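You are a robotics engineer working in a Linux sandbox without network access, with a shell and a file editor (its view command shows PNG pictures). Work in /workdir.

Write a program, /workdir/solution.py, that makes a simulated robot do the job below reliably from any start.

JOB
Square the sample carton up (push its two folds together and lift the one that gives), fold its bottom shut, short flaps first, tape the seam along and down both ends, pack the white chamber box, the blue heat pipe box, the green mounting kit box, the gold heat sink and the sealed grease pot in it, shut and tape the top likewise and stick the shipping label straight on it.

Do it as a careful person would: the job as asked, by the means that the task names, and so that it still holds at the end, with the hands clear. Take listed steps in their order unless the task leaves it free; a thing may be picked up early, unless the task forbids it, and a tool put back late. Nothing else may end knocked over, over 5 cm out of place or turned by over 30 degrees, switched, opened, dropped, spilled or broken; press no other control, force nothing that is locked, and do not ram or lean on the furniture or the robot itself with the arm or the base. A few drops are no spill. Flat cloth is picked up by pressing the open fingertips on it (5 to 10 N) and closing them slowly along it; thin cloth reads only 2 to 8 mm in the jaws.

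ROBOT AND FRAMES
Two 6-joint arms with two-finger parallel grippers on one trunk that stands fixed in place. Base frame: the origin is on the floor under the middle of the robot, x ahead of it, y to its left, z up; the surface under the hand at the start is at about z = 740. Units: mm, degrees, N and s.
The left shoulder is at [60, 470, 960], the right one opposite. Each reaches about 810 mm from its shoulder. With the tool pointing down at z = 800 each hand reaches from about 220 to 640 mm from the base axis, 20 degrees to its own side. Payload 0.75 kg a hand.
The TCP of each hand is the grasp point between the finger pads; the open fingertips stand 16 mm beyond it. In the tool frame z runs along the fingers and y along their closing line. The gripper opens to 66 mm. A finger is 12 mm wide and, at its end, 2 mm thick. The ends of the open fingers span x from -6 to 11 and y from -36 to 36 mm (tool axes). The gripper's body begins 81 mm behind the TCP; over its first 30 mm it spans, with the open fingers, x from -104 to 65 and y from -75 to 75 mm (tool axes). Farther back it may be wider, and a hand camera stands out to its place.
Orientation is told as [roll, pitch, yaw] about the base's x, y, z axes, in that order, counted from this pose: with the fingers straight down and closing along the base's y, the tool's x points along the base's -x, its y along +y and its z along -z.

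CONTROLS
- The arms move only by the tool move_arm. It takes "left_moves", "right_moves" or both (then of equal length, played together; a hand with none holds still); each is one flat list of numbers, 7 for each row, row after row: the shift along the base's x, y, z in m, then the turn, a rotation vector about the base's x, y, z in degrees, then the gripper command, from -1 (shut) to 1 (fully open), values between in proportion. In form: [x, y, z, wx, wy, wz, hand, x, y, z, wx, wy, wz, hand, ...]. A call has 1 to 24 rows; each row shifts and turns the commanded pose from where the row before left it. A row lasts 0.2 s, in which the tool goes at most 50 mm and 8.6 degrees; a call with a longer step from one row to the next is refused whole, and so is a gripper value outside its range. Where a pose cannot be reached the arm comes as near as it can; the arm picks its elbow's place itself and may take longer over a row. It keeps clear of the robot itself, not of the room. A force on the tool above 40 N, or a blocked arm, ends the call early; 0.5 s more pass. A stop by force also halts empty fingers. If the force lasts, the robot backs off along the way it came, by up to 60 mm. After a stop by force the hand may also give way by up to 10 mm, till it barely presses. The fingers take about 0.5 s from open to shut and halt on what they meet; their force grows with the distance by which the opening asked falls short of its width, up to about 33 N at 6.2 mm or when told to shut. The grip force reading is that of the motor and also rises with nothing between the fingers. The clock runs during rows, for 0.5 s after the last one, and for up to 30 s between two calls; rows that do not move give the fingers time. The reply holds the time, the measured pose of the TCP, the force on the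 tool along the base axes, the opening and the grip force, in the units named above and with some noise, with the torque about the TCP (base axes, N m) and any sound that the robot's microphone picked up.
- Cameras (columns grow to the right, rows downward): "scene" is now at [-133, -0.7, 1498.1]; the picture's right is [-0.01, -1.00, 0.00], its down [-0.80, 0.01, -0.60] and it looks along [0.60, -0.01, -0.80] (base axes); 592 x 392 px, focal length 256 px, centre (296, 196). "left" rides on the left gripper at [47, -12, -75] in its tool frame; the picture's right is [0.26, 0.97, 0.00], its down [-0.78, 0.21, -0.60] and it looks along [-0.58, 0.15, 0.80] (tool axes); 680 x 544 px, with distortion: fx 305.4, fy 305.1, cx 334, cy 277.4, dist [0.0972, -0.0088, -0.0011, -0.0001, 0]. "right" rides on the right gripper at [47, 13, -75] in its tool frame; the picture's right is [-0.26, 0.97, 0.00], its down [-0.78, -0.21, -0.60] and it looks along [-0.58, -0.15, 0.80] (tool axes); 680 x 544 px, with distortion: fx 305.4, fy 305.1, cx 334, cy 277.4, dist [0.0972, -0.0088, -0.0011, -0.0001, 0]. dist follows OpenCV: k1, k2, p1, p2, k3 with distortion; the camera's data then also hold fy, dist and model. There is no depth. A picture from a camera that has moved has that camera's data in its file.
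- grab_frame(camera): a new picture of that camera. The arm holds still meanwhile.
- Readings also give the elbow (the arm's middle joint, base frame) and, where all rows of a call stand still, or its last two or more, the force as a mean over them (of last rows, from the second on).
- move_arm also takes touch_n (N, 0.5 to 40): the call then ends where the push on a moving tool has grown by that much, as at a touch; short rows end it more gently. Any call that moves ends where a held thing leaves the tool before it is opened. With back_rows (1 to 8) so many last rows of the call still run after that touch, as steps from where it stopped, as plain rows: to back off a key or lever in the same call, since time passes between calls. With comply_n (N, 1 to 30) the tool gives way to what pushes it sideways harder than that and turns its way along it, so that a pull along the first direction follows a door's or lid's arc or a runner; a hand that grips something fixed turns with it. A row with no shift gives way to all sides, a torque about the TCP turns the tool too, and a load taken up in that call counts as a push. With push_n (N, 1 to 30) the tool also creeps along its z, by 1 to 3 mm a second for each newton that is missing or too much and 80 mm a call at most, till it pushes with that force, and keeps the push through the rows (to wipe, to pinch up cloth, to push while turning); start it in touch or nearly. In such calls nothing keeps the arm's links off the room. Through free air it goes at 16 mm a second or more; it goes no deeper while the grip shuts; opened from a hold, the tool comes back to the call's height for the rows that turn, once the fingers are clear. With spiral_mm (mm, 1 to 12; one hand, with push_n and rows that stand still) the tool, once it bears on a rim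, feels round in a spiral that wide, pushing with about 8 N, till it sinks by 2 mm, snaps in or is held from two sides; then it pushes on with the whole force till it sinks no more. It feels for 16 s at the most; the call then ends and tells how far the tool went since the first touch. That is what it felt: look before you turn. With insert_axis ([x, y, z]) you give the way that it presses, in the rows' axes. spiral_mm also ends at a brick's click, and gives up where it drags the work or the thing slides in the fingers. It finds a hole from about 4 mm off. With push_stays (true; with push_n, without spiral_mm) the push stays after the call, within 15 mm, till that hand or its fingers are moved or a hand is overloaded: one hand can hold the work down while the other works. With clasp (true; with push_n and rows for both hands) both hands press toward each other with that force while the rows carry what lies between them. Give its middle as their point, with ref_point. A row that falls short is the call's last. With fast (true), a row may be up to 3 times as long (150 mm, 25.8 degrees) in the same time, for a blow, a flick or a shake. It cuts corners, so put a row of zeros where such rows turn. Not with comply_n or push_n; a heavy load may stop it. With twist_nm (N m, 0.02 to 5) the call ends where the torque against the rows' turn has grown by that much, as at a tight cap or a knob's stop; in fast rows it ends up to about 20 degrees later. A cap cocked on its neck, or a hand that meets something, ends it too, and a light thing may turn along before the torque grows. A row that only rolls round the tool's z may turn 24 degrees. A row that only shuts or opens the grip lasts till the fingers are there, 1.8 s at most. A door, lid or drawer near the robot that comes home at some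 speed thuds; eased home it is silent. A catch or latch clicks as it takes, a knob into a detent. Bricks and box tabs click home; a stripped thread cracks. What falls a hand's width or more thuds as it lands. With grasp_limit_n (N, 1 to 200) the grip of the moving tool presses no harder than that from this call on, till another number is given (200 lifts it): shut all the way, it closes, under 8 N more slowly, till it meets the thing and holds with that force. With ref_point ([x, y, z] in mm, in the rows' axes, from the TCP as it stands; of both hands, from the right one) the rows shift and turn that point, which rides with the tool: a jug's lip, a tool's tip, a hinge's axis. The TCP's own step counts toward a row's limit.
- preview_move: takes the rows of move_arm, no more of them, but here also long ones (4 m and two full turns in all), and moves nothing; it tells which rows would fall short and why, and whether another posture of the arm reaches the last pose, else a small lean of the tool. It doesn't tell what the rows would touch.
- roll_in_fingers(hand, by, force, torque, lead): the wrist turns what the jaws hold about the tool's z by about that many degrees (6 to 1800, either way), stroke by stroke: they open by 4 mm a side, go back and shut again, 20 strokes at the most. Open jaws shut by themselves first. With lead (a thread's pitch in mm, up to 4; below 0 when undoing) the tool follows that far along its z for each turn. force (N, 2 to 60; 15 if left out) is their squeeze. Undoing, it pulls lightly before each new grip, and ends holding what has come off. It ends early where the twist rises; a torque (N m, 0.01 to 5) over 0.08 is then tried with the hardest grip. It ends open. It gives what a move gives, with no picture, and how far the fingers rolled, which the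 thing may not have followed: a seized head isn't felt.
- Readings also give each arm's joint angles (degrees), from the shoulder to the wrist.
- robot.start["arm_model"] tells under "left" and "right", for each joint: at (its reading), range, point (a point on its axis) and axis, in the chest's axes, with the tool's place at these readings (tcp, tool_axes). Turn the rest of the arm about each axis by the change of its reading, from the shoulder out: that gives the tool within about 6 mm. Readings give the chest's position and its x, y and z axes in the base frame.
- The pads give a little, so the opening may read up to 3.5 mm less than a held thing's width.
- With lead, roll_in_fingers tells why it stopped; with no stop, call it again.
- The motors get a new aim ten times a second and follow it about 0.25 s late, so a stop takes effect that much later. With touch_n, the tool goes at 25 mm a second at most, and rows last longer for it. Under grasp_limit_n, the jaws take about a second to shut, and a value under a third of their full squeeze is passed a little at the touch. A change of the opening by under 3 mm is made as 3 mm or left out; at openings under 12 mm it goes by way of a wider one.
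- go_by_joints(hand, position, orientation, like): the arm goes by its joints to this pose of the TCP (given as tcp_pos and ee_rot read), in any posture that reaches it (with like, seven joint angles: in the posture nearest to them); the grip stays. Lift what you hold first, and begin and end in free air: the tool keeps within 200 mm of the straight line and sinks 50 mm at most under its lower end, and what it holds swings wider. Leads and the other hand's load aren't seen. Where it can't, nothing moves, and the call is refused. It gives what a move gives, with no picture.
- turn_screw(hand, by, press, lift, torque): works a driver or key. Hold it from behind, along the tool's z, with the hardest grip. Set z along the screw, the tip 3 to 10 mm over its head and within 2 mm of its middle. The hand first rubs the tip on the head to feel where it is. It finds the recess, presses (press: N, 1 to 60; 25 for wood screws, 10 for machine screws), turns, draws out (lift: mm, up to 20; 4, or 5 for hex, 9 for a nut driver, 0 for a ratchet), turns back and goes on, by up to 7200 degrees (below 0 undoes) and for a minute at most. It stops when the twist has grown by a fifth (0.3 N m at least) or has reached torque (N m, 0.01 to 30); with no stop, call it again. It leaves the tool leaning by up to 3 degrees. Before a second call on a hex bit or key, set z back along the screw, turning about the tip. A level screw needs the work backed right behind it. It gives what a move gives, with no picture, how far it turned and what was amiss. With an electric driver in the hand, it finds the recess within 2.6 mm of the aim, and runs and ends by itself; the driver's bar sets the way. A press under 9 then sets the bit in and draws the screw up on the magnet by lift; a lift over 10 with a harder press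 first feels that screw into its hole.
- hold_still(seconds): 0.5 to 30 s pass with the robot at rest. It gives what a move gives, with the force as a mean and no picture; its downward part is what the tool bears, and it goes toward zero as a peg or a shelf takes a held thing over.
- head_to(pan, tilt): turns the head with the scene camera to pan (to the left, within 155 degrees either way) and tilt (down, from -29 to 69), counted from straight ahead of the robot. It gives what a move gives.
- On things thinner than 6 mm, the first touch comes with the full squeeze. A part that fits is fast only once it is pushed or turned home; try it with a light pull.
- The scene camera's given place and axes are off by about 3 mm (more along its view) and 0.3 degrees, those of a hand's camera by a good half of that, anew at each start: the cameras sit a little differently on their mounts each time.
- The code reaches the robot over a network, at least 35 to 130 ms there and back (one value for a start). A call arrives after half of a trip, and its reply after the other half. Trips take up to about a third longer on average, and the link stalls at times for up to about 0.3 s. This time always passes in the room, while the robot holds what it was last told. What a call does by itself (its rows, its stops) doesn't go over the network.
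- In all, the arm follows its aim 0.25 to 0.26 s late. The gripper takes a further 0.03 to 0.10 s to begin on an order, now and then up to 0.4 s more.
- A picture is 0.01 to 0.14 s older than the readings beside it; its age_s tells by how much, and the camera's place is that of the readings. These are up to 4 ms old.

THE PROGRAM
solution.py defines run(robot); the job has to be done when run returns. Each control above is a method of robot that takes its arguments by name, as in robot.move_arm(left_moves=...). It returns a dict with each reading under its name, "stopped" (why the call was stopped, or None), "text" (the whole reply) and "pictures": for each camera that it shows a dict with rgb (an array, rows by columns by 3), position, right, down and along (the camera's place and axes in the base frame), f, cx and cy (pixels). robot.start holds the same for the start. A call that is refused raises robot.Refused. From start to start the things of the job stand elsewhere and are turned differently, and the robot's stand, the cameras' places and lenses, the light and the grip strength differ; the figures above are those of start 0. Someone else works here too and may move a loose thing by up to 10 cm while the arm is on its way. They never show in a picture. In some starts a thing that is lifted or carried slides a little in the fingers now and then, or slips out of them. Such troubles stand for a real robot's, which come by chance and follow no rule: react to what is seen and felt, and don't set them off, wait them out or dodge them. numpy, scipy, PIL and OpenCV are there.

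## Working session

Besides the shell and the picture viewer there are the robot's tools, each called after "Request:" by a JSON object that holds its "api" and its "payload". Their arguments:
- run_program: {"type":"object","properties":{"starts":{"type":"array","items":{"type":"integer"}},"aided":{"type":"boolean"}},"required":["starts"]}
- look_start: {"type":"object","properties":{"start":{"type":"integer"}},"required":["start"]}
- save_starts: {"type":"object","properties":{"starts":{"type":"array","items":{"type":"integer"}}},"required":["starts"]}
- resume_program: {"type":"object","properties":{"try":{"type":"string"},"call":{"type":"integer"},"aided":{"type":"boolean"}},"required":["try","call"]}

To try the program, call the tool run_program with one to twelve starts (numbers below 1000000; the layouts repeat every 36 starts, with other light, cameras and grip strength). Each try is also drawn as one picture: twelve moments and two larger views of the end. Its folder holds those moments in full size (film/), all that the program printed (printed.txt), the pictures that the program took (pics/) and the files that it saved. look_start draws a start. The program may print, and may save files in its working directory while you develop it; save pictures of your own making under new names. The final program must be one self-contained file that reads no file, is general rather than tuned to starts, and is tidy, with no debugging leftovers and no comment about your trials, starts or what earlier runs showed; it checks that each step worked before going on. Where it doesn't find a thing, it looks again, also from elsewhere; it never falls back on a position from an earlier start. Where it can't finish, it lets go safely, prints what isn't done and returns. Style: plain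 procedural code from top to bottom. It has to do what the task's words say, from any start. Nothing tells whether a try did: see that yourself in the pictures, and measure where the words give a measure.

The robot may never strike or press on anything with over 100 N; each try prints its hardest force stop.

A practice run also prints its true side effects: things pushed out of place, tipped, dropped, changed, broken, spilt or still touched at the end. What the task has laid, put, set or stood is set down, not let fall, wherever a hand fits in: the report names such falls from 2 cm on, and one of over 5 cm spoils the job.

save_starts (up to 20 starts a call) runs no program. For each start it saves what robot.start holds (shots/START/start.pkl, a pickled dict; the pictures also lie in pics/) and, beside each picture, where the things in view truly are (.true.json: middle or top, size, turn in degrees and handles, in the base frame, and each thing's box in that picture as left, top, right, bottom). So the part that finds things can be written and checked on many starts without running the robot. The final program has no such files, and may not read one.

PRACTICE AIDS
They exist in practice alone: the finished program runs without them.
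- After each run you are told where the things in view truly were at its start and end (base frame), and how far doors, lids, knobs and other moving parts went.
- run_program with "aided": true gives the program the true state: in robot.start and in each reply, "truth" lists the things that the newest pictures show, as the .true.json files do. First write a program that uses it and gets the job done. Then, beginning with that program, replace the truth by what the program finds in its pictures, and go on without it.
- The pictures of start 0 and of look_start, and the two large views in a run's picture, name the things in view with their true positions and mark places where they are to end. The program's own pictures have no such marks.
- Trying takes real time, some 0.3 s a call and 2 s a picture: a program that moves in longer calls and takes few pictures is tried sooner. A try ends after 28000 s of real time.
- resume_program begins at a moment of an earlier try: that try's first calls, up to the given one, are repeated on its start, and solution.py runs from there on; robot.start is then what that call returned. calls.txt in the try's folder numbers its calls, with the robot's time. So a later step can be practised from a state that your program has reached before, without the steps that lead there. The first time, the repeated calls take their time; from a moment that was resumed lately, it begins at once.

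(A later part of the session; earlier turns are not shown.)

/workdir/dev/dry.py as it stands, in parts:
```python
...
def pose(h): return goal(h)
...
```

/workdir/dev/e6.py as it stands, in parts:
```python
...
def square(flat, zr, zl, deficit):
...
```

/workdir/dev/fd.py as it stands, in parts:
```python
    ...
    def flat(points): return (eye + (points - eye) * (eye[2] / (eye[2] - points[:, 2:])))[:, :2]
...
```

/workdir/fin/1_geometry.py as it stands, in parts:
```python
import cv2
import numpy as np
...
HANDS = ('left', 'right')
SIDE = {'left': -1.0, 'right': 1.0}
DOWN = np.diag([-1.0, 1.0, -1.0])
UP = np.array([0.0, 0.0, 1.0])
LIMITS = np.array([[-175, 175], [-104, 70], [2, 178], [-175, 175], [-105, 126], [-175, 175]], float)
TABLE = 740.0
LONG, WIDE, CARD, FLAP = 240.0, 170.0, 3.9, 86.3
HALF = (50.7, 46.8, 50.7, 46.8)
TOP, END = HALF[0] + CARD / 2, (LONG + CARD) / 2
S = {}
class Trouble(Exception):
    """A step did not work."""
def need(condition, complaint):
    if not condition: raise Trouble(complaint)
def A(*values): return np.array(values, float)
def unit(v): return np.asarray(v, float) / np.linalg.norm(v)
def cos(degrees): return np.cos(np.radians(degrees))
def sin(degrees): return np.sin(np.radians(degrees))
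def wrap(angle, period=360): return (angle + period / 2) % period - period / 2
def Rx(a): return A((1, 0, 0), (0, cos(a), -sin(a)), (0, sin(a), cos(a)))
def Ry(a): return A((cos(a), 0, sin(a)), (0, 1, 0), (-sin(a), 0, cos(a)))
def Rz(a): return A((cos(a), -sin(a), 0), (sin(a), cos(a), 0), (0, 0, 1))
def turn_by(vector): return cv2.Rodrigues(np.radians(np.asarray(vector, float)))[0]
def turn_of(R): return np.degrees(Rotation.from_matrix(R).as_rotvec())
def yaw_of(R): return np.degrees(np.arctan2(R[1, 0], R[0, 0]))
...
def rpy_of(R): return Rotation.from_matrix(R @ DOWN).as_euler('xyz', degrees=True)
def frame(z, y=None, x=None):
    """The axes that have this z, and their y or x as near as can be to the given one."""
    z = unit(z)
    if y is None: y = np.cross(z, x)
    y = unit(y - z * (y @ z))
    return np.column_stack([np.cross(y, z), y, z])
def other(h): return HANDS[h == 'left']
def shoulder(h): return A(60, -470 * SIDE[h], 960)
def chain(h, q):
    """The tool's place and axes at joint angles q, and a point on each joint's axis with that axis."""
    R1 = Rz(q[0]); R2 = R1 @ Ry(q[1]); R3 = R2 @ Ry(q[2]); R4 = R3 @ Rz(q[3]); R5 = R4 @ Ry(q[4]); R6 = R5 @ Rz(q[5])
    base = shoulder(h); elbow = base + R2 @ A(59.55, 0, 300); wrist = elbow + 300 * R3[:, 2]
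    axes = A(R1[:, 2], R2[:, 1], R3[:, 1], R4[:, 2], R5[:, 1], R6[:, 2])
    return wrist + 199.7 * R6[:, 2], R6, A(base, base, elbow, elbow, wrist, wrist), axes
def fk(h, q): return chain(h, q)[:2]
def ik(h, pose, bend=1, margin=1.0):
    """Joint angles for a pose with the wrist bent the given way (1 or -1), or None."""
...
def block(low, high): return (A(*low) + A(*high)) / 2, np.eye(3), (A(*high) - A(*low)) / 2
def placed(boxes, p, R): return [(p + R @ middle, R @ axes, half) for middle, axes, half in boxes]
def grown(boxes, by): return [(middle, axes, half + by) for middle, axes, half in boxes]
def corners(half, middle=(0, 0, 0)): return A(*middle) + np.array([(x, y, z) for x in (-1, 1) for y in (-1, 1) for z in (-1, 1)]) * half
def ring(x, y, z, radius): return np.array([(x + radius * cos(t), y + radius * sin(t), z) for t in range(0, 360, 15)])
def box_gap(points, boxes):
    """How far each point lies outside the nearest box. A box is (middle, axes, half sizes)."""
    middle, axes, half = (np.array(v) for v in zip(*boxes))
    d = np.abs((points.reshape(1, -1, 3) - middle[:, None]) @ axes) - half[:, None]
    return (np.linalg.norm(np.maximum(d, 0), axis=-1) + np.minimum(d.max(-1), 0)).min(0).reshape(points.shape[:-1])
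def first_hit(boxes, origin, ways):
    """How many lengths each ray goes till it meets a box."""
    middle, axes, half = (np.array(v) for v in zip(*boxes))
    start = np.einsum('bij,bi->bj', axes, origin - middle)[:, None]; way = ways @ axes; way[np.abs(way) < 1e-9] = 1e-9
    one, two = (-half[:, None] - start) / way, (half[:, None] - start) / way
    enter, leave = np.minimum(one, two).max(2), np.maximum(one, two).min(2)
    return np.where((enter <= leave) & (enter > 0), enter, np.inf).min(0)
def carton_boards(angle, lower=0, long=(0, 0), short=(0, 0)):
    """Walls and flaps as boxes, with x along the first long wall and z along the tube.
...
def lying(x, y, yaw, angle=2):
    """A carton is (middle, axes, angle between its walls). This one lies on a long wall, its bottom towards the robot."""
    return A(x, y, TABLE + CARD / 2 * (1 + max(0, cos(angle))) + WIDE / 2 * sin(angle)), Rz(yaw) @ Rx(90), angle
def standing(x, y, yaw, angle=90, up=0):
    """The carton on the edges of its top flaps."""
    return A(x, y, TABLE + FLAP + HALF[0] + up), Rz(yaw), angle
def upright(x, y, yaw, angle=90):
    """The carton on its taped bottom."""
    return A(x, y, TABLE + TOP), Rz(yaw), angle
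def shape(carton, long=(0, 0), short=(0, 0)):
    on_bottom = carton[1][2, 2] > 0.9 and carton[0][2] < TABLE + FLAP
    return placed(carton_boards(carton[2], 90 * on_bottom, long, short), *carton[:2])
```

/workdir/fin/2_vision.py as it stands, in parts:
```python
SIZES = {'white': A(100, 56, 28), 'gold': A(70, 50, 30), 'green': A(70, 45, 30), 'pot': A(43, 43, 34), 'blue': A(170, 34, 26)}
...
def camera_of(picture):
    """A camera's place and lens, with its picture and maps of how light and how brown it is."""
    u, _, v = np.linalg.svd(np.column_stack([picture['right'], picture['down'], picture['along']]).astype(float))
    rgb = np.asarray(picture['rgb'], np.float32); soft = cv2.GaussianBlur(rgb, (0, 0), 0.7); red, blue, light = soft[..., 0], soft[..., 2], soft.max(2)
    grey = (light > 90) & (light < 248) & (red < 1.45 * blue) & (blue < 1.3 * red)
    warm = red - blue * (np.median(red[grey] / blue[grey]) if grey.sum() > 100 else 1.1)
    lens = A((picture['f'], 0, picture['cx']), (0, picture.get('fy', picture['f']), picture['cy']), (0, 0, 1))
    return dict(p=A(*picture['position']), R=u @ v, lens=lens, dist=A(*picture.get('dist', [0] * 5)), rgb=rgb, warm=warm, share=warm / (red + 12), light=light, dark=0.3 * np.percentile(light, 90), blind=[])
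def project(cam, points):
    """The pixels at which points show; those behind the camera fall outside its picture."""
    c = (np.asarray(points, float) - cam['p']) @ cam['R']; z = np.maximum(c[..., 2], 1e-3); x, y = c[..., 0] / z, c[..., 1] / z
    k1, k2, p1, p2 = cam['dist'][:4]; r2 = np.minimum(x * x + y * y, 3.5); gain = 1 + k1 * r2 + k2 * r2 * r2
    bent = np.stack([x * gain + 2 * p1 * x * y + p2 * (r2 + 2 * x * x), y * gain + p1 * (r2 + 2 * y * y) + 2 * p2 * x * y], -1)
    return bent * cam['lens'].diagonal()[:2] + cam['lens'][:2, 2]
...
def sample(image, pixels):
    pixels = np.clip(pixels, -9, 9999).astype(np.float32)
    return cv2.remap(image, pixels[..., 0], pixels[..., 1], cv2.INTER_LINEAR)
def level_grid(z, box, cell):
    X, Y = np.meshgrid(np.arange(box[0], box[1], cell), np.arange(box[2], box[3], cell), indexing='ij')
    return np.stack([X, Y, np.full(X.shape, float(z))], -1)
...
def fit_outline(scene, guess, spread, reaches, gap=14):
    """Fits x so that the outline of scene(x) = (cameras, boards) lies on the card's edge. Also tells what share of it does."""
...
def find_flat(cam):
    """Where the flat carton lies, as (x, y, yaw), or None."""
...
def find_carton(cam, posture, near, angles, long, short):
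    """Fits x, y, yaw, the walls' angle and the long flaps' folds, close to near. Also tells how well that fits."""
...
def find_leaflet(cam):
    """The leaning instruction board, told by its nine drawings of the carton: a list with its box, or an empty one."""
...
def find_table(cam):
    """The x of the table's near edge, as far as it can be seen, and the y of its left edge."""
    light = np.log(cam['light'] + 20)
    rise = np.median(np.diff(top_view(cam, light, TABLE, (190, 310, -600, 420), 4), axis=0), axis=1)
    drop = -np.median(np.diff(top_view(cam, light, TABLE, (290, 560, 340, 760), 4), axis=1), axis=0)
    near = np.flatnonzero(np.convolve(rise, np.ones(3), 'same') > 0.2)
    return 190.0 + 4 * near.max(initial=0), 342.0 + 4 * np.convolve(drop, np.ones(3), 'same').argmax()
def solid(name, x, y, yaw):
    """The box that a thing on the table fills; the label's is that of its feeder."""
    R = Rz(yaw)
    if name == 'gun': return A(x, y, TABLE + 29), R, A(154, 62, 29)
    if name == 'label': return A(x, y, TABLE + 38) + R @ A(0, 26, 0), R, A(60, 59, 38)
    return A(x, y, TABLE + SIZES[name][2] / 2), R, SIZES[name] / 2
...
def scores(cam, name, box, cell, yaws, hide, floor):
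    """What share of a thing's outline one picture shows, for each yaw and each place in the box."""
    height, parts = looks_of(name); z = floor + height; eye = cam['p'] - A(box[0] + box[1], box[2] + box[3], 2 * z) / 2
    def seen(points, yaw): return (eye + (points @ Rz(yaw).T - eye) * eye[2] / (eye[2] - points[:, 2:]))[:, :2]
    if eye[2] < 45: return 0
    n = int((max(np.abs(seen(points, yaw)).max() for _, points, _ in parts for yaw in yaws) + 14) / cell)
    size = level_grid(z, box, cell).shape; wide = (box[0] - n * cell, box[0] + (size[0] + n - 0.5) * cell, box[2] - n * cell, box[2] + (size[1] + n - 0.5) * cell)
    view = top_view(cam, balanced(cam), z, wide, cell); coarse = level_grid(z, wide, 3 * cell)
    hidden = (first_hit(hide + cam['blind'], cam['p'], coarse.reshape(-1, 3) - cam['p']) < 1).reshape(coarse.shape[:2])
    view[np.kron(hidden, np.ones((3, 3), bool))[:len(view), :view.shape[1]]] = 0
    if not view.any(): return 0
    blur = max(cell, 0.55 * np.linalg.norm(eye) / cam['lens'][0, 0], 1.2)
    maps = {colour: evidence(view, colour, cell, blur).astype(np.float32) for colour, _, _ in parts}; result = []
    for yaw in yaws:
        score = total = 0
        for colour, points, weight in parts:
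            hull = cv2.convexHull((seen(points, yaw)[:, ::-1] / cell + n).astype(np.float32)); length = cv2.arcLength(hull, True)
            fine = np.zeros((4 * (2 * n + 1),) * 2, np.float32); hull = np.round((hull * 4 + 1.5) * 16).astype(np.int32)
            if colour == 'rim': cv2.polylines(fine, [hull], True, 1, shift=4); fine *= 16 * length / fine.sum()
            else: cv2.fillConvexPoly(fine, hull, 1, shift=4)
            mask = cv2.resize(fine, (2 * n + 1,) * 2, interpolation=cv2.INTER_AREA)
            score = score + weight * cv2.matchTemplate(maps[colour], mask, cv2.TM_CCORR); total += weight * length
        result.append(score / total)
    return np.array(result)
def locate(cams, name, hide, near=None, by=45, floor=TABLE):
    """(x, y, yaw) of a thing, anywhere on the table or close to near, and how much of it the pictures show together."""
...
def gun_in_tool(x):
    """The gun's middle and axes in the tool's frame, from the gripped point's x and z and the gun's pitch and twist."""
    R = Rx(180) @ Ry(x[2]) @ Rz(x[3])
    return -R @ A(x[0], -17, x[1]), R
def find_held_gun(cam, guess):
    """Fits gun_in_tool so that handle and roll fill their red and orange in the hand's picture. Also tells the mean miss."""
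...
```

```bash
cd /workdir/fin; sed -i 's/^import cv2$/import re\nimport cv2/' 1_geometry.py; cat > 3_motion.py <<'E'
PARKED = {h: A(SIDE[h] * 20, -25, 115, 0, 75, SIDE[h] * 20) for h in HANDS}
HAND_BALLS = A(*[(x, y, -96, 19) for x in (-11, 11) for y in (-62, -31, 0, 31, 62)], (-86, 0, -113, 27), (-60, 0, -112, 22), (-35, 0, -112, 20), (47, -10, -90, 21), (47, 10, -90, 21), (0, 0, -130, 37), (0, 0, -165, 37), (0, 0, -200, 37))
FINGER_BALLS = A((2.5, 2, 10, 6.5), (2.5, 4, -2, 8), (2.5, 6, -16, 10), (2.5, 8, -34, 13), (2.5, 12, -57, 18))
ROOM = {'table': [block((-400, -900, 600), (1400, 900, TABLE))], 'robot': [block((-420, -640, 700), (177, 640, 833)), block((-300, -60, 800), (-110, 60, 1600))]}
def mirrored(h): return A(SIDE[h], 1, 1, SIDE[h], 1, SIDE[h])
def read_joints(h): return np.delete(A(*S['reply'][h + '_joint angles']), 2) * mirrored(h)
def joints(h): return read_joints(h) + S['offset'][h]
def width(h): return float(S['reply'][h + '_width'])
def goal(h): return fk(h, S['goal'][h])
def lag(h):
    """How far the hand is from where it was sent."""
    read = A(*S['reply'][h + '_tcp_pos'])
    return read + fk(h, joints(h))[0] - fk(h, read_joints(h))[0] - goal(h)[0]
def carry(h, middle=A(0, 0, 0), kg=0, balls=np.zeros((0, 4))):
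    """Notes what a hand holds, in the tool's frame; with only h, that it is empty."""
    S['load'][h], S['held'][h] = (middle, kg), balls
def aim_for(h, q, way):
    """The pose to command so that the soft joints come to rest at q after turning the given way."""
    p, R, at, axes = chain(h, q); base, elbow, wrist = at[::2]; torque = np.zeros(6); load, kg = S['load'][h]
    masses = ((2, (base + elbow) / 2, 0.8), (3, elbow + 0.35 * (wrist - elbow), 0.32), (4, elbow + 0.85 * (wrist - elbow), 0.42), (6, p - R @ A(-10, 0, 125), 0.85), (6, p + R @ load, kg))
    for n, middle, mass in masses: torque[:n] += (np.cross((middle - at[:n]) / 1000, -9.81 * mass * UP) * axes[:n]).sum(1)
    sag = A(0, 0.177, 0.05, 0.17, 0.5, 0) * torque; friction = A(0.22, 0.68 + 0.074 * abs(torque[1]), 0.52, 0.3, 0.3, 0.22)
    p, R = fk(h, q - S['offset'][h] - sag + way * friction)
    return p + S['trim'][h], R
def take_stock(h):
    """After a stop the command lies about where the arm is."""
    S['goal'][h], S['way'][h], S['trim'][h] = joints(h), np.zeros(6), np.zeros(3)
    S['aim'][h] = aim_for(h, S['goal'][h], 0); S['unsure'].add(h)
def jump(h, q):
    """Goes by the joints, also into the wrist's other posture, and so knows the command exactly."""
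    S['trim'][h] = np.zeros(3); way = np.sign(q - S['goal'][h]); p, R = aim_for(h, q, way)
    like = np.insert((q - S['offset'][h]) * mirrored(h), 2, 0)
    S['reply'] = S['robot'].go_by_joints(hand=h, position=p.tolist(), orientation=rpy_of(R).tolist(), like=like.tolist())
    S['goal'][h], S['way'][h], S['aim'][h] = q, way, (p, R); S['unsure'].discard(h)
    if S['reply']['stopped']: take_stock(h); raise Trouble(S['reply']['stopped'])
def send(paths, pace):
    """Plays paths of (joint angles, jaw opening), at most pace mm a row. Tells at which entry it was stopped, or None."""
    rows = {h: [] for h in paths}; entry = []
    for i in range(max(len(path) for path in paths.values())):
        steps = {}
        for h, path in paths.items():
            q, jaw = path[min(i, len(path) - 1)]; change = q - S['goal'][h]
            S['way'][h] = np.where(np.abs(change) > 0.03, np.sign(change), S['way'][h]); S['goal'][h] = q
            if jaw is not None: S['jaw'][h] = jaw
            old, new = S['aim'][h], aim_for(h, q, S['way'][h]); S['aim'][h] = new
            steps[h] = new[0] - old[0], turn_of(new[1] @ old[1].T)
        parts = int(max(max(np.linalg.norm(shift) / pace, np.linalg.norm(turn) / min(8.55, pace / 2.5)) for shift, turn in steps.values())) + 1
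        for h, (shift, turn) in steps.items(): rows[h] += [[*shift / parts / 1000, *turn / parts, np.clip(S['jaw'][h] / 33 - 1, -1, 1)]] * parts
        entry += [i] * parts
    for first in range(0, len(entry), 24):
        S['reply'] = S['robot'].move_arm(**{h + '_moves': [float(v) for row in rows[h][first:first + 24] for v in row] for h in rows})
        if S['reply']['stopped'] or 'out of reach' in S['reply']['text']:
            for h in HANDS if 'other arm' in S['reply']['text'] else paths: take_stock(h)
            row = re.search(r'row (\d+)', S['reply']['stopped'] or '')
            return entry[min(first + (int(row[1]) - 1 if row else 23), len(entry) - 1)]
    return None
def play(paths, pace=49.5):
    """Plays the paths; after a stop, which the joints' friction alone can cause, it goes on once more, slowly."""
    stop = send(paths, pace)
    if stop is not None and 'left the tool' not in S['reply']['text']:
        stop = send({h: path[min(stop, len(path) - 1):] for h, path in paths.items()}, min(pace, 9))
    need(stop is None, S['reply']['stopped'] or 'a pose was out of reach')
def solve(h, pose):
    q = ik(h, pose, np.sign(S['goal'][h][4]))
    need(q is not None, f'the {h} hand cannot reach {np.round(pose[0])}')
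    return q
def track(pace=49.5, **ways):
    """Leads the hands through their poses. A pose is (place, axes, jaw opening or None)."""
    paths = {h: [(solve(h, pose), pose[2]) for pose in poses] for h, poses in ways.items()}
    for h, path in paths.items():
        need(np.abs(np.diff([S['goal'][h]] + [q for q, _ in path], axis=0)).max() < 50, f'the {h} wrist would have to turn over')
    play(paths, pace)
def line(a, b, n): return [(a[0] + (b[0] - a[0]) * t, turn_by(turn_of(b[1] @ a[1].T) * t) @ a[1], b[2]) for t in np.arange(1, n + 1) / n]
def rows_for(a, b, step): return int(max(np.linalg.norm(b[0] - a[0]) / step, np.linalg.norm(turn_of(b[1] @ a[1].T)) / min(8, step / 3))) + 1
def dense(poses, step=30): return poses[:1] + [pose for a, b in zip(poses, poses[1:]) for pose in line(a, b, rows_for(a, b, step))]
def go(step=40, wait=0, **goals):
    """Leads the hands straight to their poses."""
    n = max(rows_for(goal(h), pose, step) for h, pose in goals.items())
    track(**{h: line(goal(h), pose, n) + [pose] * wait for h, pose in goals.items()})
def jaws(wait=4, **openings): play({h: [(S['goal'][h], opening)] * wait for h, opening in openings.items()})
def rest(seconds): S['reply'] = S['robot'].hold_still(seconds=seconds)
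def settle(*hands):
    """In free air: trims the command by most of what the hand has missed its goal by."""
    for h in hands: S['trim'][h] = np.clip(S['trim'][h] - 0.8 * lag(h), -8, 8)
def shifted(pose, by, jaw=None): return pose[0] + by, pose[1], pose[2] if jaw is None and len(pose) > 2 else jaw
def backed(pose, by, jaw=None): return shifted(pose, -by * pose[1][:, 2], jaw)
def at_tip(tip, R, jaw, x=2.5, y=0):
    """The pose that puts the point (x, y) of the fingertips' end at tip."""
    return tip - R @ A(x, y, 16), R, jaw
def leaning(out, tilt):
    """The axes of a hand that points down and leans towards out, its wide side uppermost."""
    return frame(-out * sin(tilt) - UP * cos(tilt), x=out - 0.1 * UP)
def turns(axis, degrees):
    M = np.zeros((len(degrees), 3, 3)); i, j = (axis + 1) % 3, (axis + 2) % 3
    M[:, axis, axis] = 1; M[:, i, i] = M[:, j, j] = cos(degrees); M[:, j, i] = sin(degrees); M[:, i, j] = -sin(degrees)
    return M
def balls(h, Q, jaw=None, fingers=True):
    """Balls that cover the arm and what it holds, for each row of joint angles: their middles and radii."""
    Q = np.atleast_2d(Q); finger = FINGER_BALLS + A(0, (S['jaw'][h] if jaw is None else jaw) / 2, 0, 0)
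    R2 = turns(2, Q[:, 0]) @ turns(1, Q[:, 1]); R3 = R2 @ turns(1, Q[:, 2]); R6 = R3 @ turns(2, Q[:, 3]) @ turns(1, Q[:, 4]) @ turns(2, Q[:, 5])
    elbow = shoulder(h) + R2 @ A(59.55, 0, 300); wrist = elbow + 300 * R3[:, :, 2]
    own = np.vstack([HAND_BALLS] + [finger, finger * A(1, -1, 1, 1), S['held'][h]] * fingers)
    hand = wrist[:, None] + (own[:, :3] + 199.7 * UP) @ R6.transpose(0, 2, 1)
    arm = [elbow + (wrist - elbow) * t for t in np.linspace(0, 0.86, 7)] + [shoulder(h) + (elbow - shoulder(h)) * t for t in (0.4, 0.6, 0.8)]
    return np.concatenate([hand, np.stack(arm, 1)], 1), np.append(own[:, 3], [34] * 10)
def arms_gap(one, two): return (np.linalg.norm(one[0][:, :, None] - two[0][:, None], axis=-1) - one[1][:, None] - two[1]).min((1, 2))
def obstacles(*but): return [box for name, boxes in {**ROOM, **S['things']}.items() if name not in but for box in boxes]
def clearance(h, Q, boxes, jaw=None, fingers=True):
    middles, radii = balls(h, Q, jaw, fingers)
    return (box_gap(middles, boxes) - radii).min(1)
def route(h, end, beside, jaw):
    """Corners of a short way by the joints that keeps clear of all things and of the other arm at the angles beside."""
    start = S['goal'][h]; boxes = obstacles(); rival = balls(other(h), beside); dice = np.random.default_rng(1); weight = A(1, 1.2, 0.8, 0.4, 0.5, 0.3)
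    def gaps(Q): return np.minimum(clearance(h, Q, boxes, jaw), arms_gap(balls(h, Q, jaw), rival) - 10)
    tight = np.minimum(gaps([start, end]) - 2, 25)
    def free(a, b):
        Q = np.linspace(a, b, int(np.abs(b - a) @ weight / 2.5) + 3)
        wanted = np.minimum(*(np.minimum(25, gap + 0.8 * np.abs(Q - q) @ weight) for gap, q in zip(tight, (start, end))))
        return np.all(gaps(Q) >= wanted)
    if free(start, end): return [start, end]
    trees = [[[start]], [[end]]]
    for n in range(900):
        mine, theirs = trees[n % 2], trees[1 - n % 2]; root = mine[dice.integers(len(mine)) if n > 60 else 0]
        stray = A(SIDE[h] * -8, -22, 0, 0, 0, 0) + dice.normal(size=6) * A(16, 14, 20, 18, 18, 18)
        via = root[-1] + (theirs[0][0] - root[-1]) * dice.uniform(0, 0.7) * (n % 6 < 4) + min(1, 0.25 + n / 80) * stray * (1 if n % 6 < 4 else 0.3)
        via = np.clip(via, (-120, -70, 30, -170, -100, -170), (120, 65, 150, 170, 118, 170)); via[4] = np.sign(root[-1][4]) * max(22, abs(via[4]))
        if not free(root[-1], via): continue
        mine.append(root + [via])
        for mate in sorted(theirs, key=lambda way: np.abs(way[-1] - via) @ weight + 30 * len(way))[:3]:
            if free(via, mate[-1]): return (mine[-1] + mate[::-1])[::-1 if n % 2 else 1]
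    raise Trouble(f'the {h} hand finds no free way')
def route_path(h, end, jaw, beside):
    """The route as a path whose entries are about one row apart."""
    stops = route(h, end, beside, max(S['jaw'][h], jaw or 0)); path = []; S['trim'][h] = np.zeros(3)
    for a, b in zip(stops, stops[1:]):
        poses = [fk(h, q) for q in np.linspace(a, b, 7)]
        rows = max(max(np.linalg.norm(u[0] - v[0]) / 45, np.linalg.norm(turn_of(u[1] @ v[1].T)) / 7.8) for u, v in zip(poses, poses[1:]))
        path += [(q, jaw) for q in np.linspace(a, b, int(max(6 * rows, np.abs(b - a).max() / 12)) + 2)[1:]]
    return path + path[-1:]
def travel(pace=49.5, **goals):
    """Brings the hands through free air to their goals, given as (joint angles, jaw opening)."""
    if len(goals) == 2 and all(q[4] * S['goal'][h][4] > 0 for h, (q, _) in goals.items()):
        paths = {h: route_path(h, *goals[h], PARKED[other(h)]) for h in HANDS}; rows = range(max(len(path) for path in paths.values()))
        gap = arms_gap(*(balls(h, [path[min(i, len(path) - 1)][0] for i in rows]) for h, path in paths.items()))
        if gap.min() >= min(30, gap[0] - 2, gap[-1] - 2): return play(paths, pace)
    for h in sorted(goals, key=lambda h: -arms_gap(balls(h, goals[h][0]), balls(other(h), S['goal'][other(h)]))[0]):
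        path = route_path(h, *goals[h], S['goal'][other(h)]); bend = A(*[q[4] for q, _ in path]) * np.sign(S['goal'][h][4])
        if bend[-1] < 0:
            first, last = np.argmax(bend < 10), np.argmax(bend < max(-12, bend[-1] + 0.01))
            if first: play({h: path[:first]}, pace)
            jump(h, path[last][0]); path = path[last:]
        play({h: path}, pace)
def park(*hands):
    away = [h for h in hands if np.abs(S['goal'][h] - PARKED[h]).max() > 4]
    if away: travel(**{h: (PARKED[h], None if len(S['held'][h]) else 66) for h in away})
    for h in sorted(S['unsure'].intersection(hands)): jump(h, PARKED[h])
def plan(h, poses):
    """Joint angles for all poses, in one posture of the wrist, and how many degrees of room they leave."""
    best = (None, -9)
    for bend in (1, -1):
        Q = [ik(h, pose, bend) for pose in poses]
        if any(q is None for q in Q) or np.abs(np.diff(Q, axis=0)).max(initial=0) > 90: continue
        Q = np.array(Q); room = min((Q - LIMITS[:, 0]).min(), (LIMITS[:, 1] - Q).min(), np.abs(Q[:, 4]).min() - 8, Q[:, 2].min() - 25)
        if best[1] < min(room, 3): best = Q, room
    return best
def reach(**ways):
    """Brings each hand to the first of its poses, in a posture of the wrist that suits all of them."""
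    plans = {h: plan(h, poses)[0] for h, poses in ways.items()}
    for h, Q in plans.items(): need(Q is not None, f'the {h} hand cannot follow its way from {np.round(ways[h][0][0])}')
    travel(**{h: (Q[0], ways[h][0][2]) for h, Q in plans.items()}); settle(*ways)
E
cat > 4_looking.py <<'E'
LOOKOUTS = (('left', (400, 340, 1070), (420, 330)), ('left', (470, 130, 1060), (560, 100)), ('right', (480, -330, 1070), (540, -370)), ('right', (470, -110, 1060), (580, -80)), ('left', (300, 330, 1000), (310, 230)), ('left', (500, 400, 1000), (520, 420)))
def corrected(cam, offset, fix):
    """The camera at its true place, given the joints' offsets and the error of its mount."""
    p, R = cam['told']
    if cam['name'] in HANDS:
        tool, axes = fk(cam['name'], cam['q'] + offset); p, R = tool + axes @ cam['mount'][0], axes @ cam['mount'][1]
    return dict(cam, p=p + R @ fix[:3], R=R @ turn_by(fix[3:]))
def look(name):
    """A new picture, with the boxes of what hides the table in it."""
    cam = camera_of(S['robot'].grab_frame(camera=name)['pictures'][name])
    cam.update(name=name, told=(cam['p'], cam['R']), blind=grown(ROOM['robot'][:1] + S['things']['leaflet'], 6))
    for h in HANDS:
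        if h == name:
            cam['q'] = read_joints(h); p, R = fk(h, cam['q']); cam['mount'] = R.T @ (cam['p'] - p), R.T @ cam['R']
            finger = [(A(2.5, width(h) / 2 + y, z), A(x, y + 1, half)) for x, y, z, half in ((8, 4, 6, 11), (10, 8, -18, 13), (14, 13, -46, 15), (18, 18, -72, 11))]
            cam['blind'] += placed([(middle * A(1, side, 1), np.eye(3), half) for middle, half in finger for side in (-1, 1)], *fk(h, joints(h)))
        else:
            middles, radii = balls(h, joints(h)); cam['blind'] += [(middle, np.eye(3), np.full(3, 0.9 * radius)) for middle, radius in zip(middles[0], radii)]
    return corrected(cam, S['offset'].get(name), S['fix'][name])
def view_joints(h, eye, target, roll=0):
    """Joint angles that put the hand's camera near eye, with the target in the clear part of its picture, or None."""
    for _ in range(14):
        z = unit(target - eye); q = ik(h, (eye + 75 * z, frame(z, x=A(-1, 0, 0))), margin=0)
        if q is not None:
            q[5] = roll; R = fk(h, q)[1] @ Ry(20); q = ik(h, (eye - R @ A(47, 0, -75), R), margin=4)
        if q is not None and q[2] > 40 and q[4] > 15 and clearance(h, q, obstacles(), 66)[0] > 25: return q
        eye = eye + 15 * unit(shoulder(h) - eye) * A(1, 1, 0)
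    return None
def view(h, eye, target, roll=0):
    """A list with the hand's picture of the target, or an empty one if it cannot get there."""
    q = view_joints(h, A(*eye), A(*target), roll)
    if q is None: return []
    park(other(h)); travel(**{h: (q, 66)}); jaws(wait=1, **{h: 66})
    return [look(h)]
def overview():
    """The scene camera's picture with both hands out of its way."""
    park(*HANDS)
    return look('scene')
def calibrate(scene, flat):
    """Finds the joints' offsets and the errors of the cameras' mounts from many pictures of the flat carton."""
    middle = A(flat[0], flat[1], TABLE); cams = [scene]
    for h in HANDS:
        for x, y, z, roll in ((-20, -130, 340, 10), (-130, -110, 300, 70), (-20, -300, 260, 120), (110, -200, 290, -10), (-40, -220, 340, -80)):
            cams += view(h, np.clip(middle + A(x, y * SIDE[h], z), (270, -900, 0), (560, 900, 2000)), middle, roll * SIDE[h])
    def parts(x): return {'left': x[3:9], 'right': x[9:15]}, {'left': x[15:21], 'right': x[21:27], 'scene': x[27:33]}
    def world(x):
        offset, fix = parts(x)
        return [corrected(cam, offset.get(cam['name']), fix[cam['name']] + slack) for cam, slack in zip(cams, x[33:].reshape(-1, 6))], shape(lying(*x[:3]))
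    spread = A(10, 10, 2, *[0.5, 0.5, 0.5, 1.5, 1.5, 1.5] * 2, *[0.6, 0.6, 1, 0.08, 0.08, 0.08] * 2, 3, 3, 5, 0.3, 0.3, 0.3, *[1, 1, 1, 0.12, 0.12, 0.12] * len(cams))
    x, share = fit_outline(world, np.append(flat, 0 * spread[3:]), spread, [45, 30, 20, 10, 5, 3, 3, 2, 2], gap=10)
    need(share > 0.5, 'the cameras do not agree on the flat carton')
    offset, S['fix'] = parts(x)
    for h in HANDS: S['goal'][h] = S['goal'][h] + offset[h] - S['offset'][h]
    S['offset'] = offset; note_carton(lying(*x[:3]))
    return [dict(cam, blind=[] if cam['name'] in HANDS else cam['blind']) for cam in world(x)[0]]
def note(name, place):
    S['places'][name] = A(*place); S['things'][name] = [solid(name, *place)]
def forget(name):
    S['places'].pop(name, None); S['things'].pop(name, None)
def note_carton(carton, long=(0, 0), short=(0, 0)):
    S['carton'] = carton; S['things']['carton'] = shape(carton, long, short)
def screens(name):
    """What else stands on the table, made high enough that nothing is sought on top of it."""
    low = [(middle, R, half + A(3, 3, 14)) for thing in S['places'] if thing != name for middle, R, half in S['things'][thing]]
    return low + grown(S['things']['carton'], 3) + [(S['carton'][0], Rz(yaw_of(S['carton'][1])), A(200, 134, 32))] * (S['carton'][2] < 10)
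def seek(names, cams, least=0):
    """Finds things anywhere on the table, with more and more pictures; the first few lookouts are always used."""
    missing = list(names)
    for name in names: forget(name)
    for n, (h, eye, target) in enumerate(LOOKOUTS):
        cams = cams + view(h, eye, (*target, TABLE))
        for name in list(missing) if n + 1 >= least else ():
            place, score = locate(cams, name, screens(name))
            if score > (1.0 if name in ('white', 'pot') else 0.6): note(name, place); missing.remove(name)
        if not missing: return
    raise Trouble('not found: ' + ', '.join(missing))
def close_look(h, name):
    """Measures a thing anew with the hand that hovers over it; if it is not there any more it is forgotten."""
    place, score = locate([look(h)], name, screens(name), S['places'][name], 36)
    if score < 0.25: forget(name); raise Trouble(f'the {name} is not where it was')
    note(name, place)
def see_carton(posture, long=0, short=0, near=None):
    """Looks where the carton is now and how far its long flaps are folded, which it tells."""
    near = A(*S['carton'][0][:2], yaw_of(S['carton'][1])) if near is None else near
    angles = (2, 20, 40, 60, 90, 110) if posture is lying else (90,)
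    for pan in (0, 8, -8, 0):
        if pan != S['pan']: S['reply'] = S['robot'].head_to(pan=pan, tilt=52); S['pan'] = pan
        x, share = find_carton(overview(), posture, near, angles, long, short)
        if share > 0.55: break
    need(share > 0.55, 'the carton does not look as it should')
    note_carton(posture(*x[:3], max(x[3], 2)), x[4:], (short, short))
    return x[4:]
def survey():
    """Sets the cameras right and finds everything on the table."""
    scene = overview(); S['things']['leaflet'] = find_leaflet(scene); flat = find_flat(scene)
    for pan in (12, -12):
        if flat is None: S['reply'] = S['robot'].head_to(pan=pan, tilt=58); S['pan'] = pan; scene = look('scene'); flat = find_flat(scene)
    need(flat is not None, 'the flat carton was not found')
    note_carton(lying(*flat)); calibrate(scene, flat); before = S['carton'][0]; see_carton(lying)
    need(np.linalg.norm(S['carton'][0] - before) < 6, 'the carton was moved while the cameras were set')
    scene = look('scene'); S['things']['leaflet'] = find_leaflet(scene); S['near edge'], S['left edge'] = find_table(scene)
    seek(('gun', 'label', 'blue', 'green', 'white', 'gold', 'pot'), [scene], least=4)
    x = max(345, S['near edge'] + 105)
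    S['flat at'] = A(x + 5, np.clip(S['places']['gun'][1] + 360, -120, 25), -90); S['fold at'] = A(x + 5, 0, -90)
    S['tape at'] = A(x, -50, -25); S['pack at'] = A(x - 5, 10, -25)
E
python3 - <<'E'
s=open('4_looking.py').read()
s=s.replace("; note_carton(lying(*x[:3]))\n    return [dict(cam, blind=[] if cam['name'] in HANDS else cam['blind']) for cam in world(x)[0]]\n","; note_carton(lying(*x[:3]))\n")
open('4_looking.py','w').write(s)
E
cat > 5_carton.py <<'E'
def between(keys, step=30):
    """States of the carton, in small steps through the given ones."""
    states = keys[:1]
    for a, b in zip(keys, keys[1:]):
        turn = turn_of(b[1] @ a[1].T); n = int(max(np.linalg.norm(b[0] - a[0]) / step, (np.linalg.norm(turn) + abs(b[2] - a[2])) / 6.5)) + 1
        states += [(a[0] + (b[0] - a[0]) * t, turn_by(turn * t) @ a[1], a[2] + (b[2] - a[2]) * t) for t in np.arange(1, n + 1) / n]
    return states
def carton_near(place, by, turn):
    p, R, _ = S['carton']
    return np.linalg.norm(p[:2] - place[:2]) < by and abs(wrap(yaw_of(R) - place[2])) < turn
def rim_of(carton):
    """Points round the flat carton's edge."""
    spots = [(x, 0, z) for x in range(-205, 206, 41) for z in (-137, 137)] + [(x, 0, z) for x in (-205, 205) for z in (-90, -45, 0, 45, 90)]
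    return carton[0] + A(*spots) @ carton[1].T
def drag_way():
    """States of the flat carton on the way to where it is opened that keeps it clearest of the gun and the feeder."""
    start = A(*S['carton'][0][:2], yaw_of(S['carton'][1])); end = S['flat at']; fixed = S['things']['gun'] + S['things']['label'] + S['things']['leaflet']
    ways = [between([lying(*start), lying(*start + (end - start) * A(shift, shift, turn)), lying(*end)], 20) for shift, turn in ((0.5, 0.5), (0.9, 0.3), (0.3, 0.9))]
    return max(ways, key=lambda way: min(25, box_gap(np.array([rim_of(state) for state in way[1:]]), fixed).min()))
def place_flat():
    """Drags the flat carton under two fingertips to where both hands can open it."""
    see_carton(lying)
    if carton_near(S['flat at'], 14, 4): return
    way = drag_way()
    def hand(h, state, z):
        tip = (state[0] + state[1] @ A(125 * SIDE[h], 0, -15)) * A(1, 1, 0) + (TABLE + 10 + z) * UP
        return at_tip(tip, leaning(unit(A(-0.25, -SIDE[h], 0)), 24), 0)
    ways = {h: [hand(h, way[0], z) for z in (55, 12, 0)] + [hand(h, state, -12) for state in way + way[-1:]] + [hand(h, way[-1], z) for z in (0, 15, 60)] for h in HANDS}
    reach(**ways); track(20, **{h: poses[1:] for h, poses in ways.items()})
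    see_carton(lying, near=S['flat at'])
    need(carton_near(S['flat at'], 25, 7), 'the flat carton did not come along')
def square_up():
    """The left hand backs one fold while the right pushes the other, lifts it, and bends the walls past square."""
    see_carton(lying); p, R, start = S['carton']
    if start > 75: return
    e = R[:, 0]; a = np.cross(UP, e); c = p * A(1, 1, 0) + TABLE * UP - 20 * a + 85 * (1 - cos(start)) * e; gap = 40; floor = np.zeros(3)
    def backing(out, z, tilt=18): return at_tip(c - (205 + out) * e + z * UP, leaning(-e, tilt), 50, -3)
    def fork(tip, tilt=25):
        axes = frame(-e * sin(tilt) - UP * cos(tilt), x=-a)
        return at_tip(tip + floor, axes, gap, y=np.sign(axes[:, 1] @ e) * gap / 2)
    def beside(out, z): return fork(c + (205 + out) * e + z * UP)
    def arc(t, up=0):
        tilt = np.interp(t, (20, 60, 100, 160), (25, 40, 40, 10)); wall = max(t, 90 - tilt); fold = c + (35 + WIDE * cos(t)) * e + (4 + WIDE * sin(t)) * UP
        seat = CARD * (e * sin(t) - UP * cos(t)) - (e * cos(wall) + UP * sin(wall)) * (gap * sin(tilt) - CARD * (1 + cos(t))) / sin(wall)
        squeeze = np.interp(t, (9, 25, 50, 70), (22, 13, 2, 0)) * unit(c - 205 * e - fold)
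        return fork(fold + seat * np.interp(t, (10, 35), (0, 1)) + squeeze + (up - np.interp(t, (66, 84, 95, 120), (0, 3, 3, 0))) * UP, tilt)
    def backed_at(t): return backing(np.interp(t, (30, 50, 88), (-5, -3, 1)), np.interp(t, (30, 88), (4, 13)), np.interp(t, (24, 88), (18, 44)))
    if start < 8:
        reach(right=[beside(14, 70), arc(88), arc(138)], left=[backing(12, 70)]); go(step=20, right=beside(14, 15), left=backing(12, 18)); settle(*HANDS)
        go(step=7, wait=1, right=beside(14, -5), left=backing(12, 2)); floor[2] = lag('right')[2] - 5
        go(step=9, wait=1, right=beside(12, 9)); S['trim']['right'][2] -= lag('right')[2]
        go(step=6, right=beside(-19, 9), left=backing(-5, 3)); track(right=[arc(t) for t in (3.5, 5, 7, 9, 12)]); track(right=[arc(t) for t in (15, 19, 24)])
    else:
        ways = {'right': [shifted(arc(start), v) for v in (45 * e + 45 * UP, 35 * e + 10 * UP, 0)], 'left': [shifted(backed_at(start), v) for v in (60 * UP - 25 * e, 8 * UP - 20 * e, 0)]}
        reach(**ways); track(15, **ways)
    angles = [t for t in (30, 36, 42, 48, 54, 60, 66, 72, 78, 84, 88) if t > start]
    track(right=[arc(t) for t in angles], left=[backed_at(t) for t in angles])
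    track(left=[shifted(goal('left'), up * UP - out * e) for out, up in ((8, 3), (18, 14), (35, 40), (60, 80), (85, 120), (110, 160), (140, 190))])
    track(right=[arc(t) for t in [*np.linspace(88, 138, 10)[1:]] + [138] * 15])
    track(right=[arc(t, 2) for t in np.linspace(138, 104, 7)[1:]] + [arc(t, up) for t, up in ((98, 9), (93, 15), (88, 27), (85, 48), (85, 83))])
    middle = c - 85 * e + 20 * a; note_carton(lying(middle[0], middle[1], yaw_of(R), 90)); see_carton(lying)
    need(75 < S['carton'][2] < 108, 'the carton did not stay open')
def clasp(ways, lifted):
    """Both hands close on the carton (first three poses), carry it, and draw off (last three)."""
    reach(**ways); go(wait=1, **{h: way[1] for h, way in ways.items()}); settle(*HANDS)
    go(step=7, wait=1, **{h: way[2] for h, way in ways.items()}); S['aloft'] = True
    track(**{h: way[3:-3] + way[-4:-3] for h, way in ways.items()}); S['aloft'] = False; note_carton(lifted)
    track(**{h: dense(way[-3:]) for h, way in ways.items()})
def stand_up():
    """Clasps the tube by its short walls and stands it bottom upward."""
    if S['carton'][1][2, 2] < 0.5:
        see_carton(lying); p, R, _ = S['carton']; end = standing(*S['fold at'])
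        halfway = A(*(p + end[0])[:2] / 2, TABLE + 182), Rz((yaw_of(R) + S['fold at'][2]) / 2) @ Rx(45), 90
        way = between([(p, R, 90), (p + 40 * UP, R, 90), halfway] + [standing(*S['fold at'], up=up) for up in (20, 10, 4, -2)])
        def hand(h, carton, off, up=0):
            normal, w = A(SIDE[h], 0, 0), A(0, -0.9, 0.436); axes = carton[1] @ frame(w * sin(6) - normal * cos(6), x=w + 0.5 * normal)
            return at_tip(carton[0] + carton[1] @ (normal * (LONG / 2 + CARD + off) + A(0, 35, 0)) + up * UP, axes, 66, -3)
        clasp({h: [hand(h, way[0], 40, 70), hand(h, way[0], 22)] + [hand(h, state, -15) for state in way] + [hand(h, way[-1], *off) for off in ((6, 0), (25, 0), (45, 70))] for h in HANDS}, end)
    see_carton(standing)
def hinge_of(carton, wall):
    """The middle of the hinge of a wall's upper flap, and its axes: along the hinge, inward, and out of the tube."""
    p, R, angle = carton; middle, axes, half = carton_boards(angle)[3 * wall]
    return p + R @ (middle + half[2] * UP), R @ axes
def on_flap(wall, fold, radius, off=0):
    """A point off the outer face of a wall's upper flap when that is folded in so far."""
    hinge, axes = hinge_of(S['carton'], wall); inward, out = axes[:, 1], axes[:, 2]
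    return hinge + radius * (out * cos(fold) + inward * sin(fold)) + (CARD / 2 + off) * (out * sin(fold) - inward * cos(fold))
def long_wall(h): return 1 - int(SIDE[h])
def short_wall(h): return 2 - int(SIDE[h])
def fold_short():
    """Bends both short flaps far down, so that they spring back to level."""
    def hand(h, fold, off=0):
        tip = on_flap(short_wall(h), fold, np.interp(fold, (0, 90, 120, 160), (58, 47, 47, 55)), off)
        return at_tip(tip, leaning(SIDE[h] * S['carton'][1][:, 0], np.interp(fold, (0, 80, 125, 160), (52, 40, 36, 8))), 0, np.interp(fold, (35, 60), (-3, 8)))
    ways = {h: [shifted(hand(h, 0, 25), 50 * UP), hand(h, 0, 25), hand(h, 0, 8)] + [hand(h, fold) for fold in np.linspace(8, 153, 15)] for h in HANDS}
    reach(**ways); track(**{h: dense(way) for h, way in ways.items()}); rest(4)
    missed = max(np.linalg.norm(lag(h)) for h in HANDS)
    track(**{h: [hand(h, fold) for fold in np.linspace(153, 75, 7)[1:]] + [backed(hand(h, 75), by) for by in (30, 70)] for h in HANDS})
    see_carton(standing, 0, 88)
    need(missed < 20, 'the short flaps did not go down')
def steer():
    """Takes the standing carton by its long flaps and turns it so that its seam suits the hand that tapes."""
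    see_carton(standing, 0, 88); p, R, angle = S['carton']
    if carton_near(S['tape at'], 15, 5): return
    way = between([S['carton'], (p + 10 * UP, R, angle), standing(*S['tape at'], up=10), standing(*S['tape at'], up=-1)]); ways = {}
    def pinch(h, carton):
        hinge, axes = hinge_of(carton, long_wall(h))
        return hinge + axes @ A(25, 0, FLAP - 11), frame(-axes @ A(sin(42), 0, cos(42)), x=axes[:, 0]), None
    for h in HANDS:
        held = [pinch(h, state) for state in way]
        ways[h] = [shifted(backed(held[0], 15), 42 * UP, 56)] + held + [shifted(held[-1], 48 * UP, 56)]
    reach(**ways); go(step=15, wait=1, **{h: poses[1] for h, poses in ways.items()}); jaws(left=0, right=0)
    track(**{h: poses[2:-1] + poses[-2:-1] for h, poses in ways.items()}); note_carton(way[-1], (0, 0), (88, 88))
    jaws(left=56, right=56); go(step=20, **{h: poses[-1] for h, poses in ways.items()})
    see_carton(standing, 0, 88)
    need(carton_near(S['tape at'], 25, 8), 'the carton did not turn with the hands')
def long_hand(h, fold, off=0, along=0):
    """The hand that pushes its long flap inward."""
    _, R, _ = S['carton']; tip = on_flap(long_wall(h), fold, np.interp(fold, (0, 90), (58, 50)), off) + along * R[:, 0]
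    return at_tip(tip, leaning(-SIDE[h] * R[:, 1], np.interp(fold, (0, 90), (48, 42)) - 8 * SIDE[h]), 0, np.interp(fold, (35, 60), (-3, 8)))
def release_long(posture, along):
    """Holds the long flaps down till their creases have set, lets them rise, and checks that they stay over the short ones."""
    rest(4)
    track(**{h: [long_hand(h, fold, 0, along[h]) for fold in (80, 65, 50, 40)] + [backed(long_hand(h, 40, 0, along[h]), by) for by in (25, 50)] for h in HANDS})
    note_carton(S['carton'], (52, 52), (88, 88))
    need(see_carton(posture, 52, 88).min() > 35, 'the long flaps did not fold')
def fold_long():
    ways = {h: [shifted(long_hand(h, 0, 25), 50 * UP), long_hand(h, 0, 25), long_hand(h, 0, 8)] + [long_hand(h, fold) for fold in np.linspace(8, 97, 10)] for h in HANDS}
    reach(**ways); track(**{h: dense(way) for h, way in ways.items()})
    release_long(standing, {'left': 0, 'right': 0})
def turn_over():
    """Clasps the long walls, turns the carton end over end and stands it on its taped bottom."""
    if S['carton'][0][2] > TABLE + FLAP:
        see_carton(standing, 90, 90); p, R, _ = S['carton']; end = upright(*S['pack at']); low = end[0][2]
        def hand(h, share, z, off=-10):
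            normal, w = A(0, -SIDE[h], 0), Ry(210) @ UP; lean = np.interp(share, (0, 1), (-12, 20))
            C = Rz(yaw_of(R) + wrap(S['pack at'][2] - yaw_of(R)) * share) @ Ry(-180 * share); middle = A(*(p + (end[0] - p) * share)[:2], z)
            return at_tip(middle + C @ (normal * (WIDE / 2 + CARD / 2 + off) - 18 * UP), C @ frame(-normal * cos(lean) - w * sin(lean), x=-w), 66, np.interp(share, (0.2, 0.55), (-3, 8)))
        rising = [(0, p[2] + z) for z in (0, 25, 50)] + [(share, TABLE + 200) for share in np.linspace(0.02, 0.9, 21)]
        sinking = [(0.94, low + 125), (0.97, low + 95)] + [(1, low + z) for z in (65, 40, 20, 10, 4, -2)] + [(1, low, 6), (1, low + 5, 25), (1, low + 130, 45)]
        clasp({h: [shifted(hand(h, 0, p[2], 40), 90 * UP), hand(h, 0, p[2], 22)] + [hand(h, *state) for state in rising + sinking] for h in HANDS}, end)
    see_carton(upright)
def fold_out():
    """Bends the long top flaps outward, which makes room for the hands."""
    def hand(h, fold, radius, off=0): return at_tip(on_flap(long_wall(h), fold, radius, -CARD - off), leaning(-SIDE[h] * S['carton'][1][:, 1], 30), 0, 8)
    bent = [(fold, np.interp(fold, (-85, 0), (52, 62)), np.interp(fold, (-35, 0), (0, 14))) for fold in np.linspace(0, -86, 10)]
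    ways = {h: [shifted(hand(h, 0, 64, 30), 55 * UP), hand(h, 0, 64, 30)] + [hand(h, *state) for state in bent] for h in HANDS}
    reach(**ways); track(25, **{h: dense(way) for h, way in ways.items()}); rest(4)
    track(**{h: [hand(h, fold, 55) for fold in (-70, -55, -40)] + [shifted(hand(h, -30, 60), z * UP) for z in (15, 50)] for h in HANDS})
    note_carton(S['carton'], (-46, -46))
    need(see_carton(upright, -46).max() < -25, 'the long flaps did not stay out')
def shut_top():
    """Folds the short flaps, holds both with the left hand's open fingers, and folds the long ones over them."""
    see_carton(upright, -44); p, R, _ = S['carton']; e, a = R[:, 0], R[:, 1]; along = {'left': -25, 'right': 65}
    def short(h, fold, off=0):
        lean = UP - SIDE[h] * 0.42 * a + SIDE[h] * e * np.interp(fold, (0, 70), (0.3, 0.3 if h == 'right' else 0))
        tip = on_flap(short_wall(h), fold, np.interp(fold, (0, 90), (60, 52 if h == 'right' else 62)), off + np.interp(fold, (0, 70), (3, 0)))
        return at_tip(tip - SIDE[h] * 38 * a, frame(-lean, x=-SIDE[h] * a), 0)
    def wedge(x, z, jaw=66): return at_tip(p + R @ A(x, 38, HALF[1] + z), short('left', 90)[1], jaw)
    ways = {h: [shifted(short(h, 0, 22), 55 * UP), short(h, 0, 22)] + [short(h, fold) for fold in np.linspace(0, 105 + 5 * SIDE[h], 12)] for h in HANDS}
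    reach(**ways); track(25, **{h: dense(way) for h, way in ways.items()})
    track(12, left=[wedge(-42, -9, 30)] + [wedge(x, z) for x, z in ((-24, -9), (-10, -12), (0, -15), (0, -22), (0, -22))])
    track(25, right=[shifted(short('right', 90), R @ A(*by)) for by in ((0, 0, 0), (15, -15, 30), (20, -60, 85))])
    for h in ('right', 'left'):
        way = [backed(long_hand(h, -62, 10, along[h]), 70), long_hand(h, -62, 10, along[h])] + [long_hand(h, fold, 0, along[h]) for fold in np.linspace(-52, 94, 14)]
        track(30, **{h: dense([shifted(goal(h), 0, 0), shifted(way[0], 35 * UP), way[0]])}); settle(h); track(30, **{h: dense(way)})
        if h == 'right': track(20, left=[wedge(0, 10), wedge(0, 50, 0), shifted(wedge(0, 90, 0), 40 * a)])
    release_long(upright, along)
E
cat > 6_goods.py <<'E'
SLOTS = {'white': (-38, -25, 0, 90), 'gold': (38, -38, 0, 90), 'green': (38, 39, 0, 90), 'pot': (-38, 53, 0, 90), 'blue': (0, -12, 30, 0)}
FLOOR = TABLE + 2 * CARD
def turned(box, by): return box[0], box[1] @ Rz(by), box[2]
def hold_on(box, lean, jaw):
    """The hand that grips a box across its width and leans along its length."""
    middle, R, half = box
    return at_tip(middle + (half[2] - 17 + 0.1 * abs(lean)) * UP - 6 * sin(lean) * R[:, 0], R @ Ry(lean) @ DOWN, jaw)
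def pick_way(box, lean, jaw=66):
    grip = hold_on(box, lean, jaw)
    return [shifted(backed(grip, 25), 55 * UP), shifted(backed(grip, 8), 18 * UP), grip]
def put_way(box, lean, carton=None):
    """The poses that set a held box down there, on the table or in the carton."""
    grip = hold_on(box, lean, 0); above = [60 * UP]
    if carton:
        e = carton[1][:, 0]; inward = -0.5 * e * (e @ (box[0] - carton[0])); over = FLOOR + 2 * HALF[0] + FLAP + 15 - box[0][2] + box[2][2]
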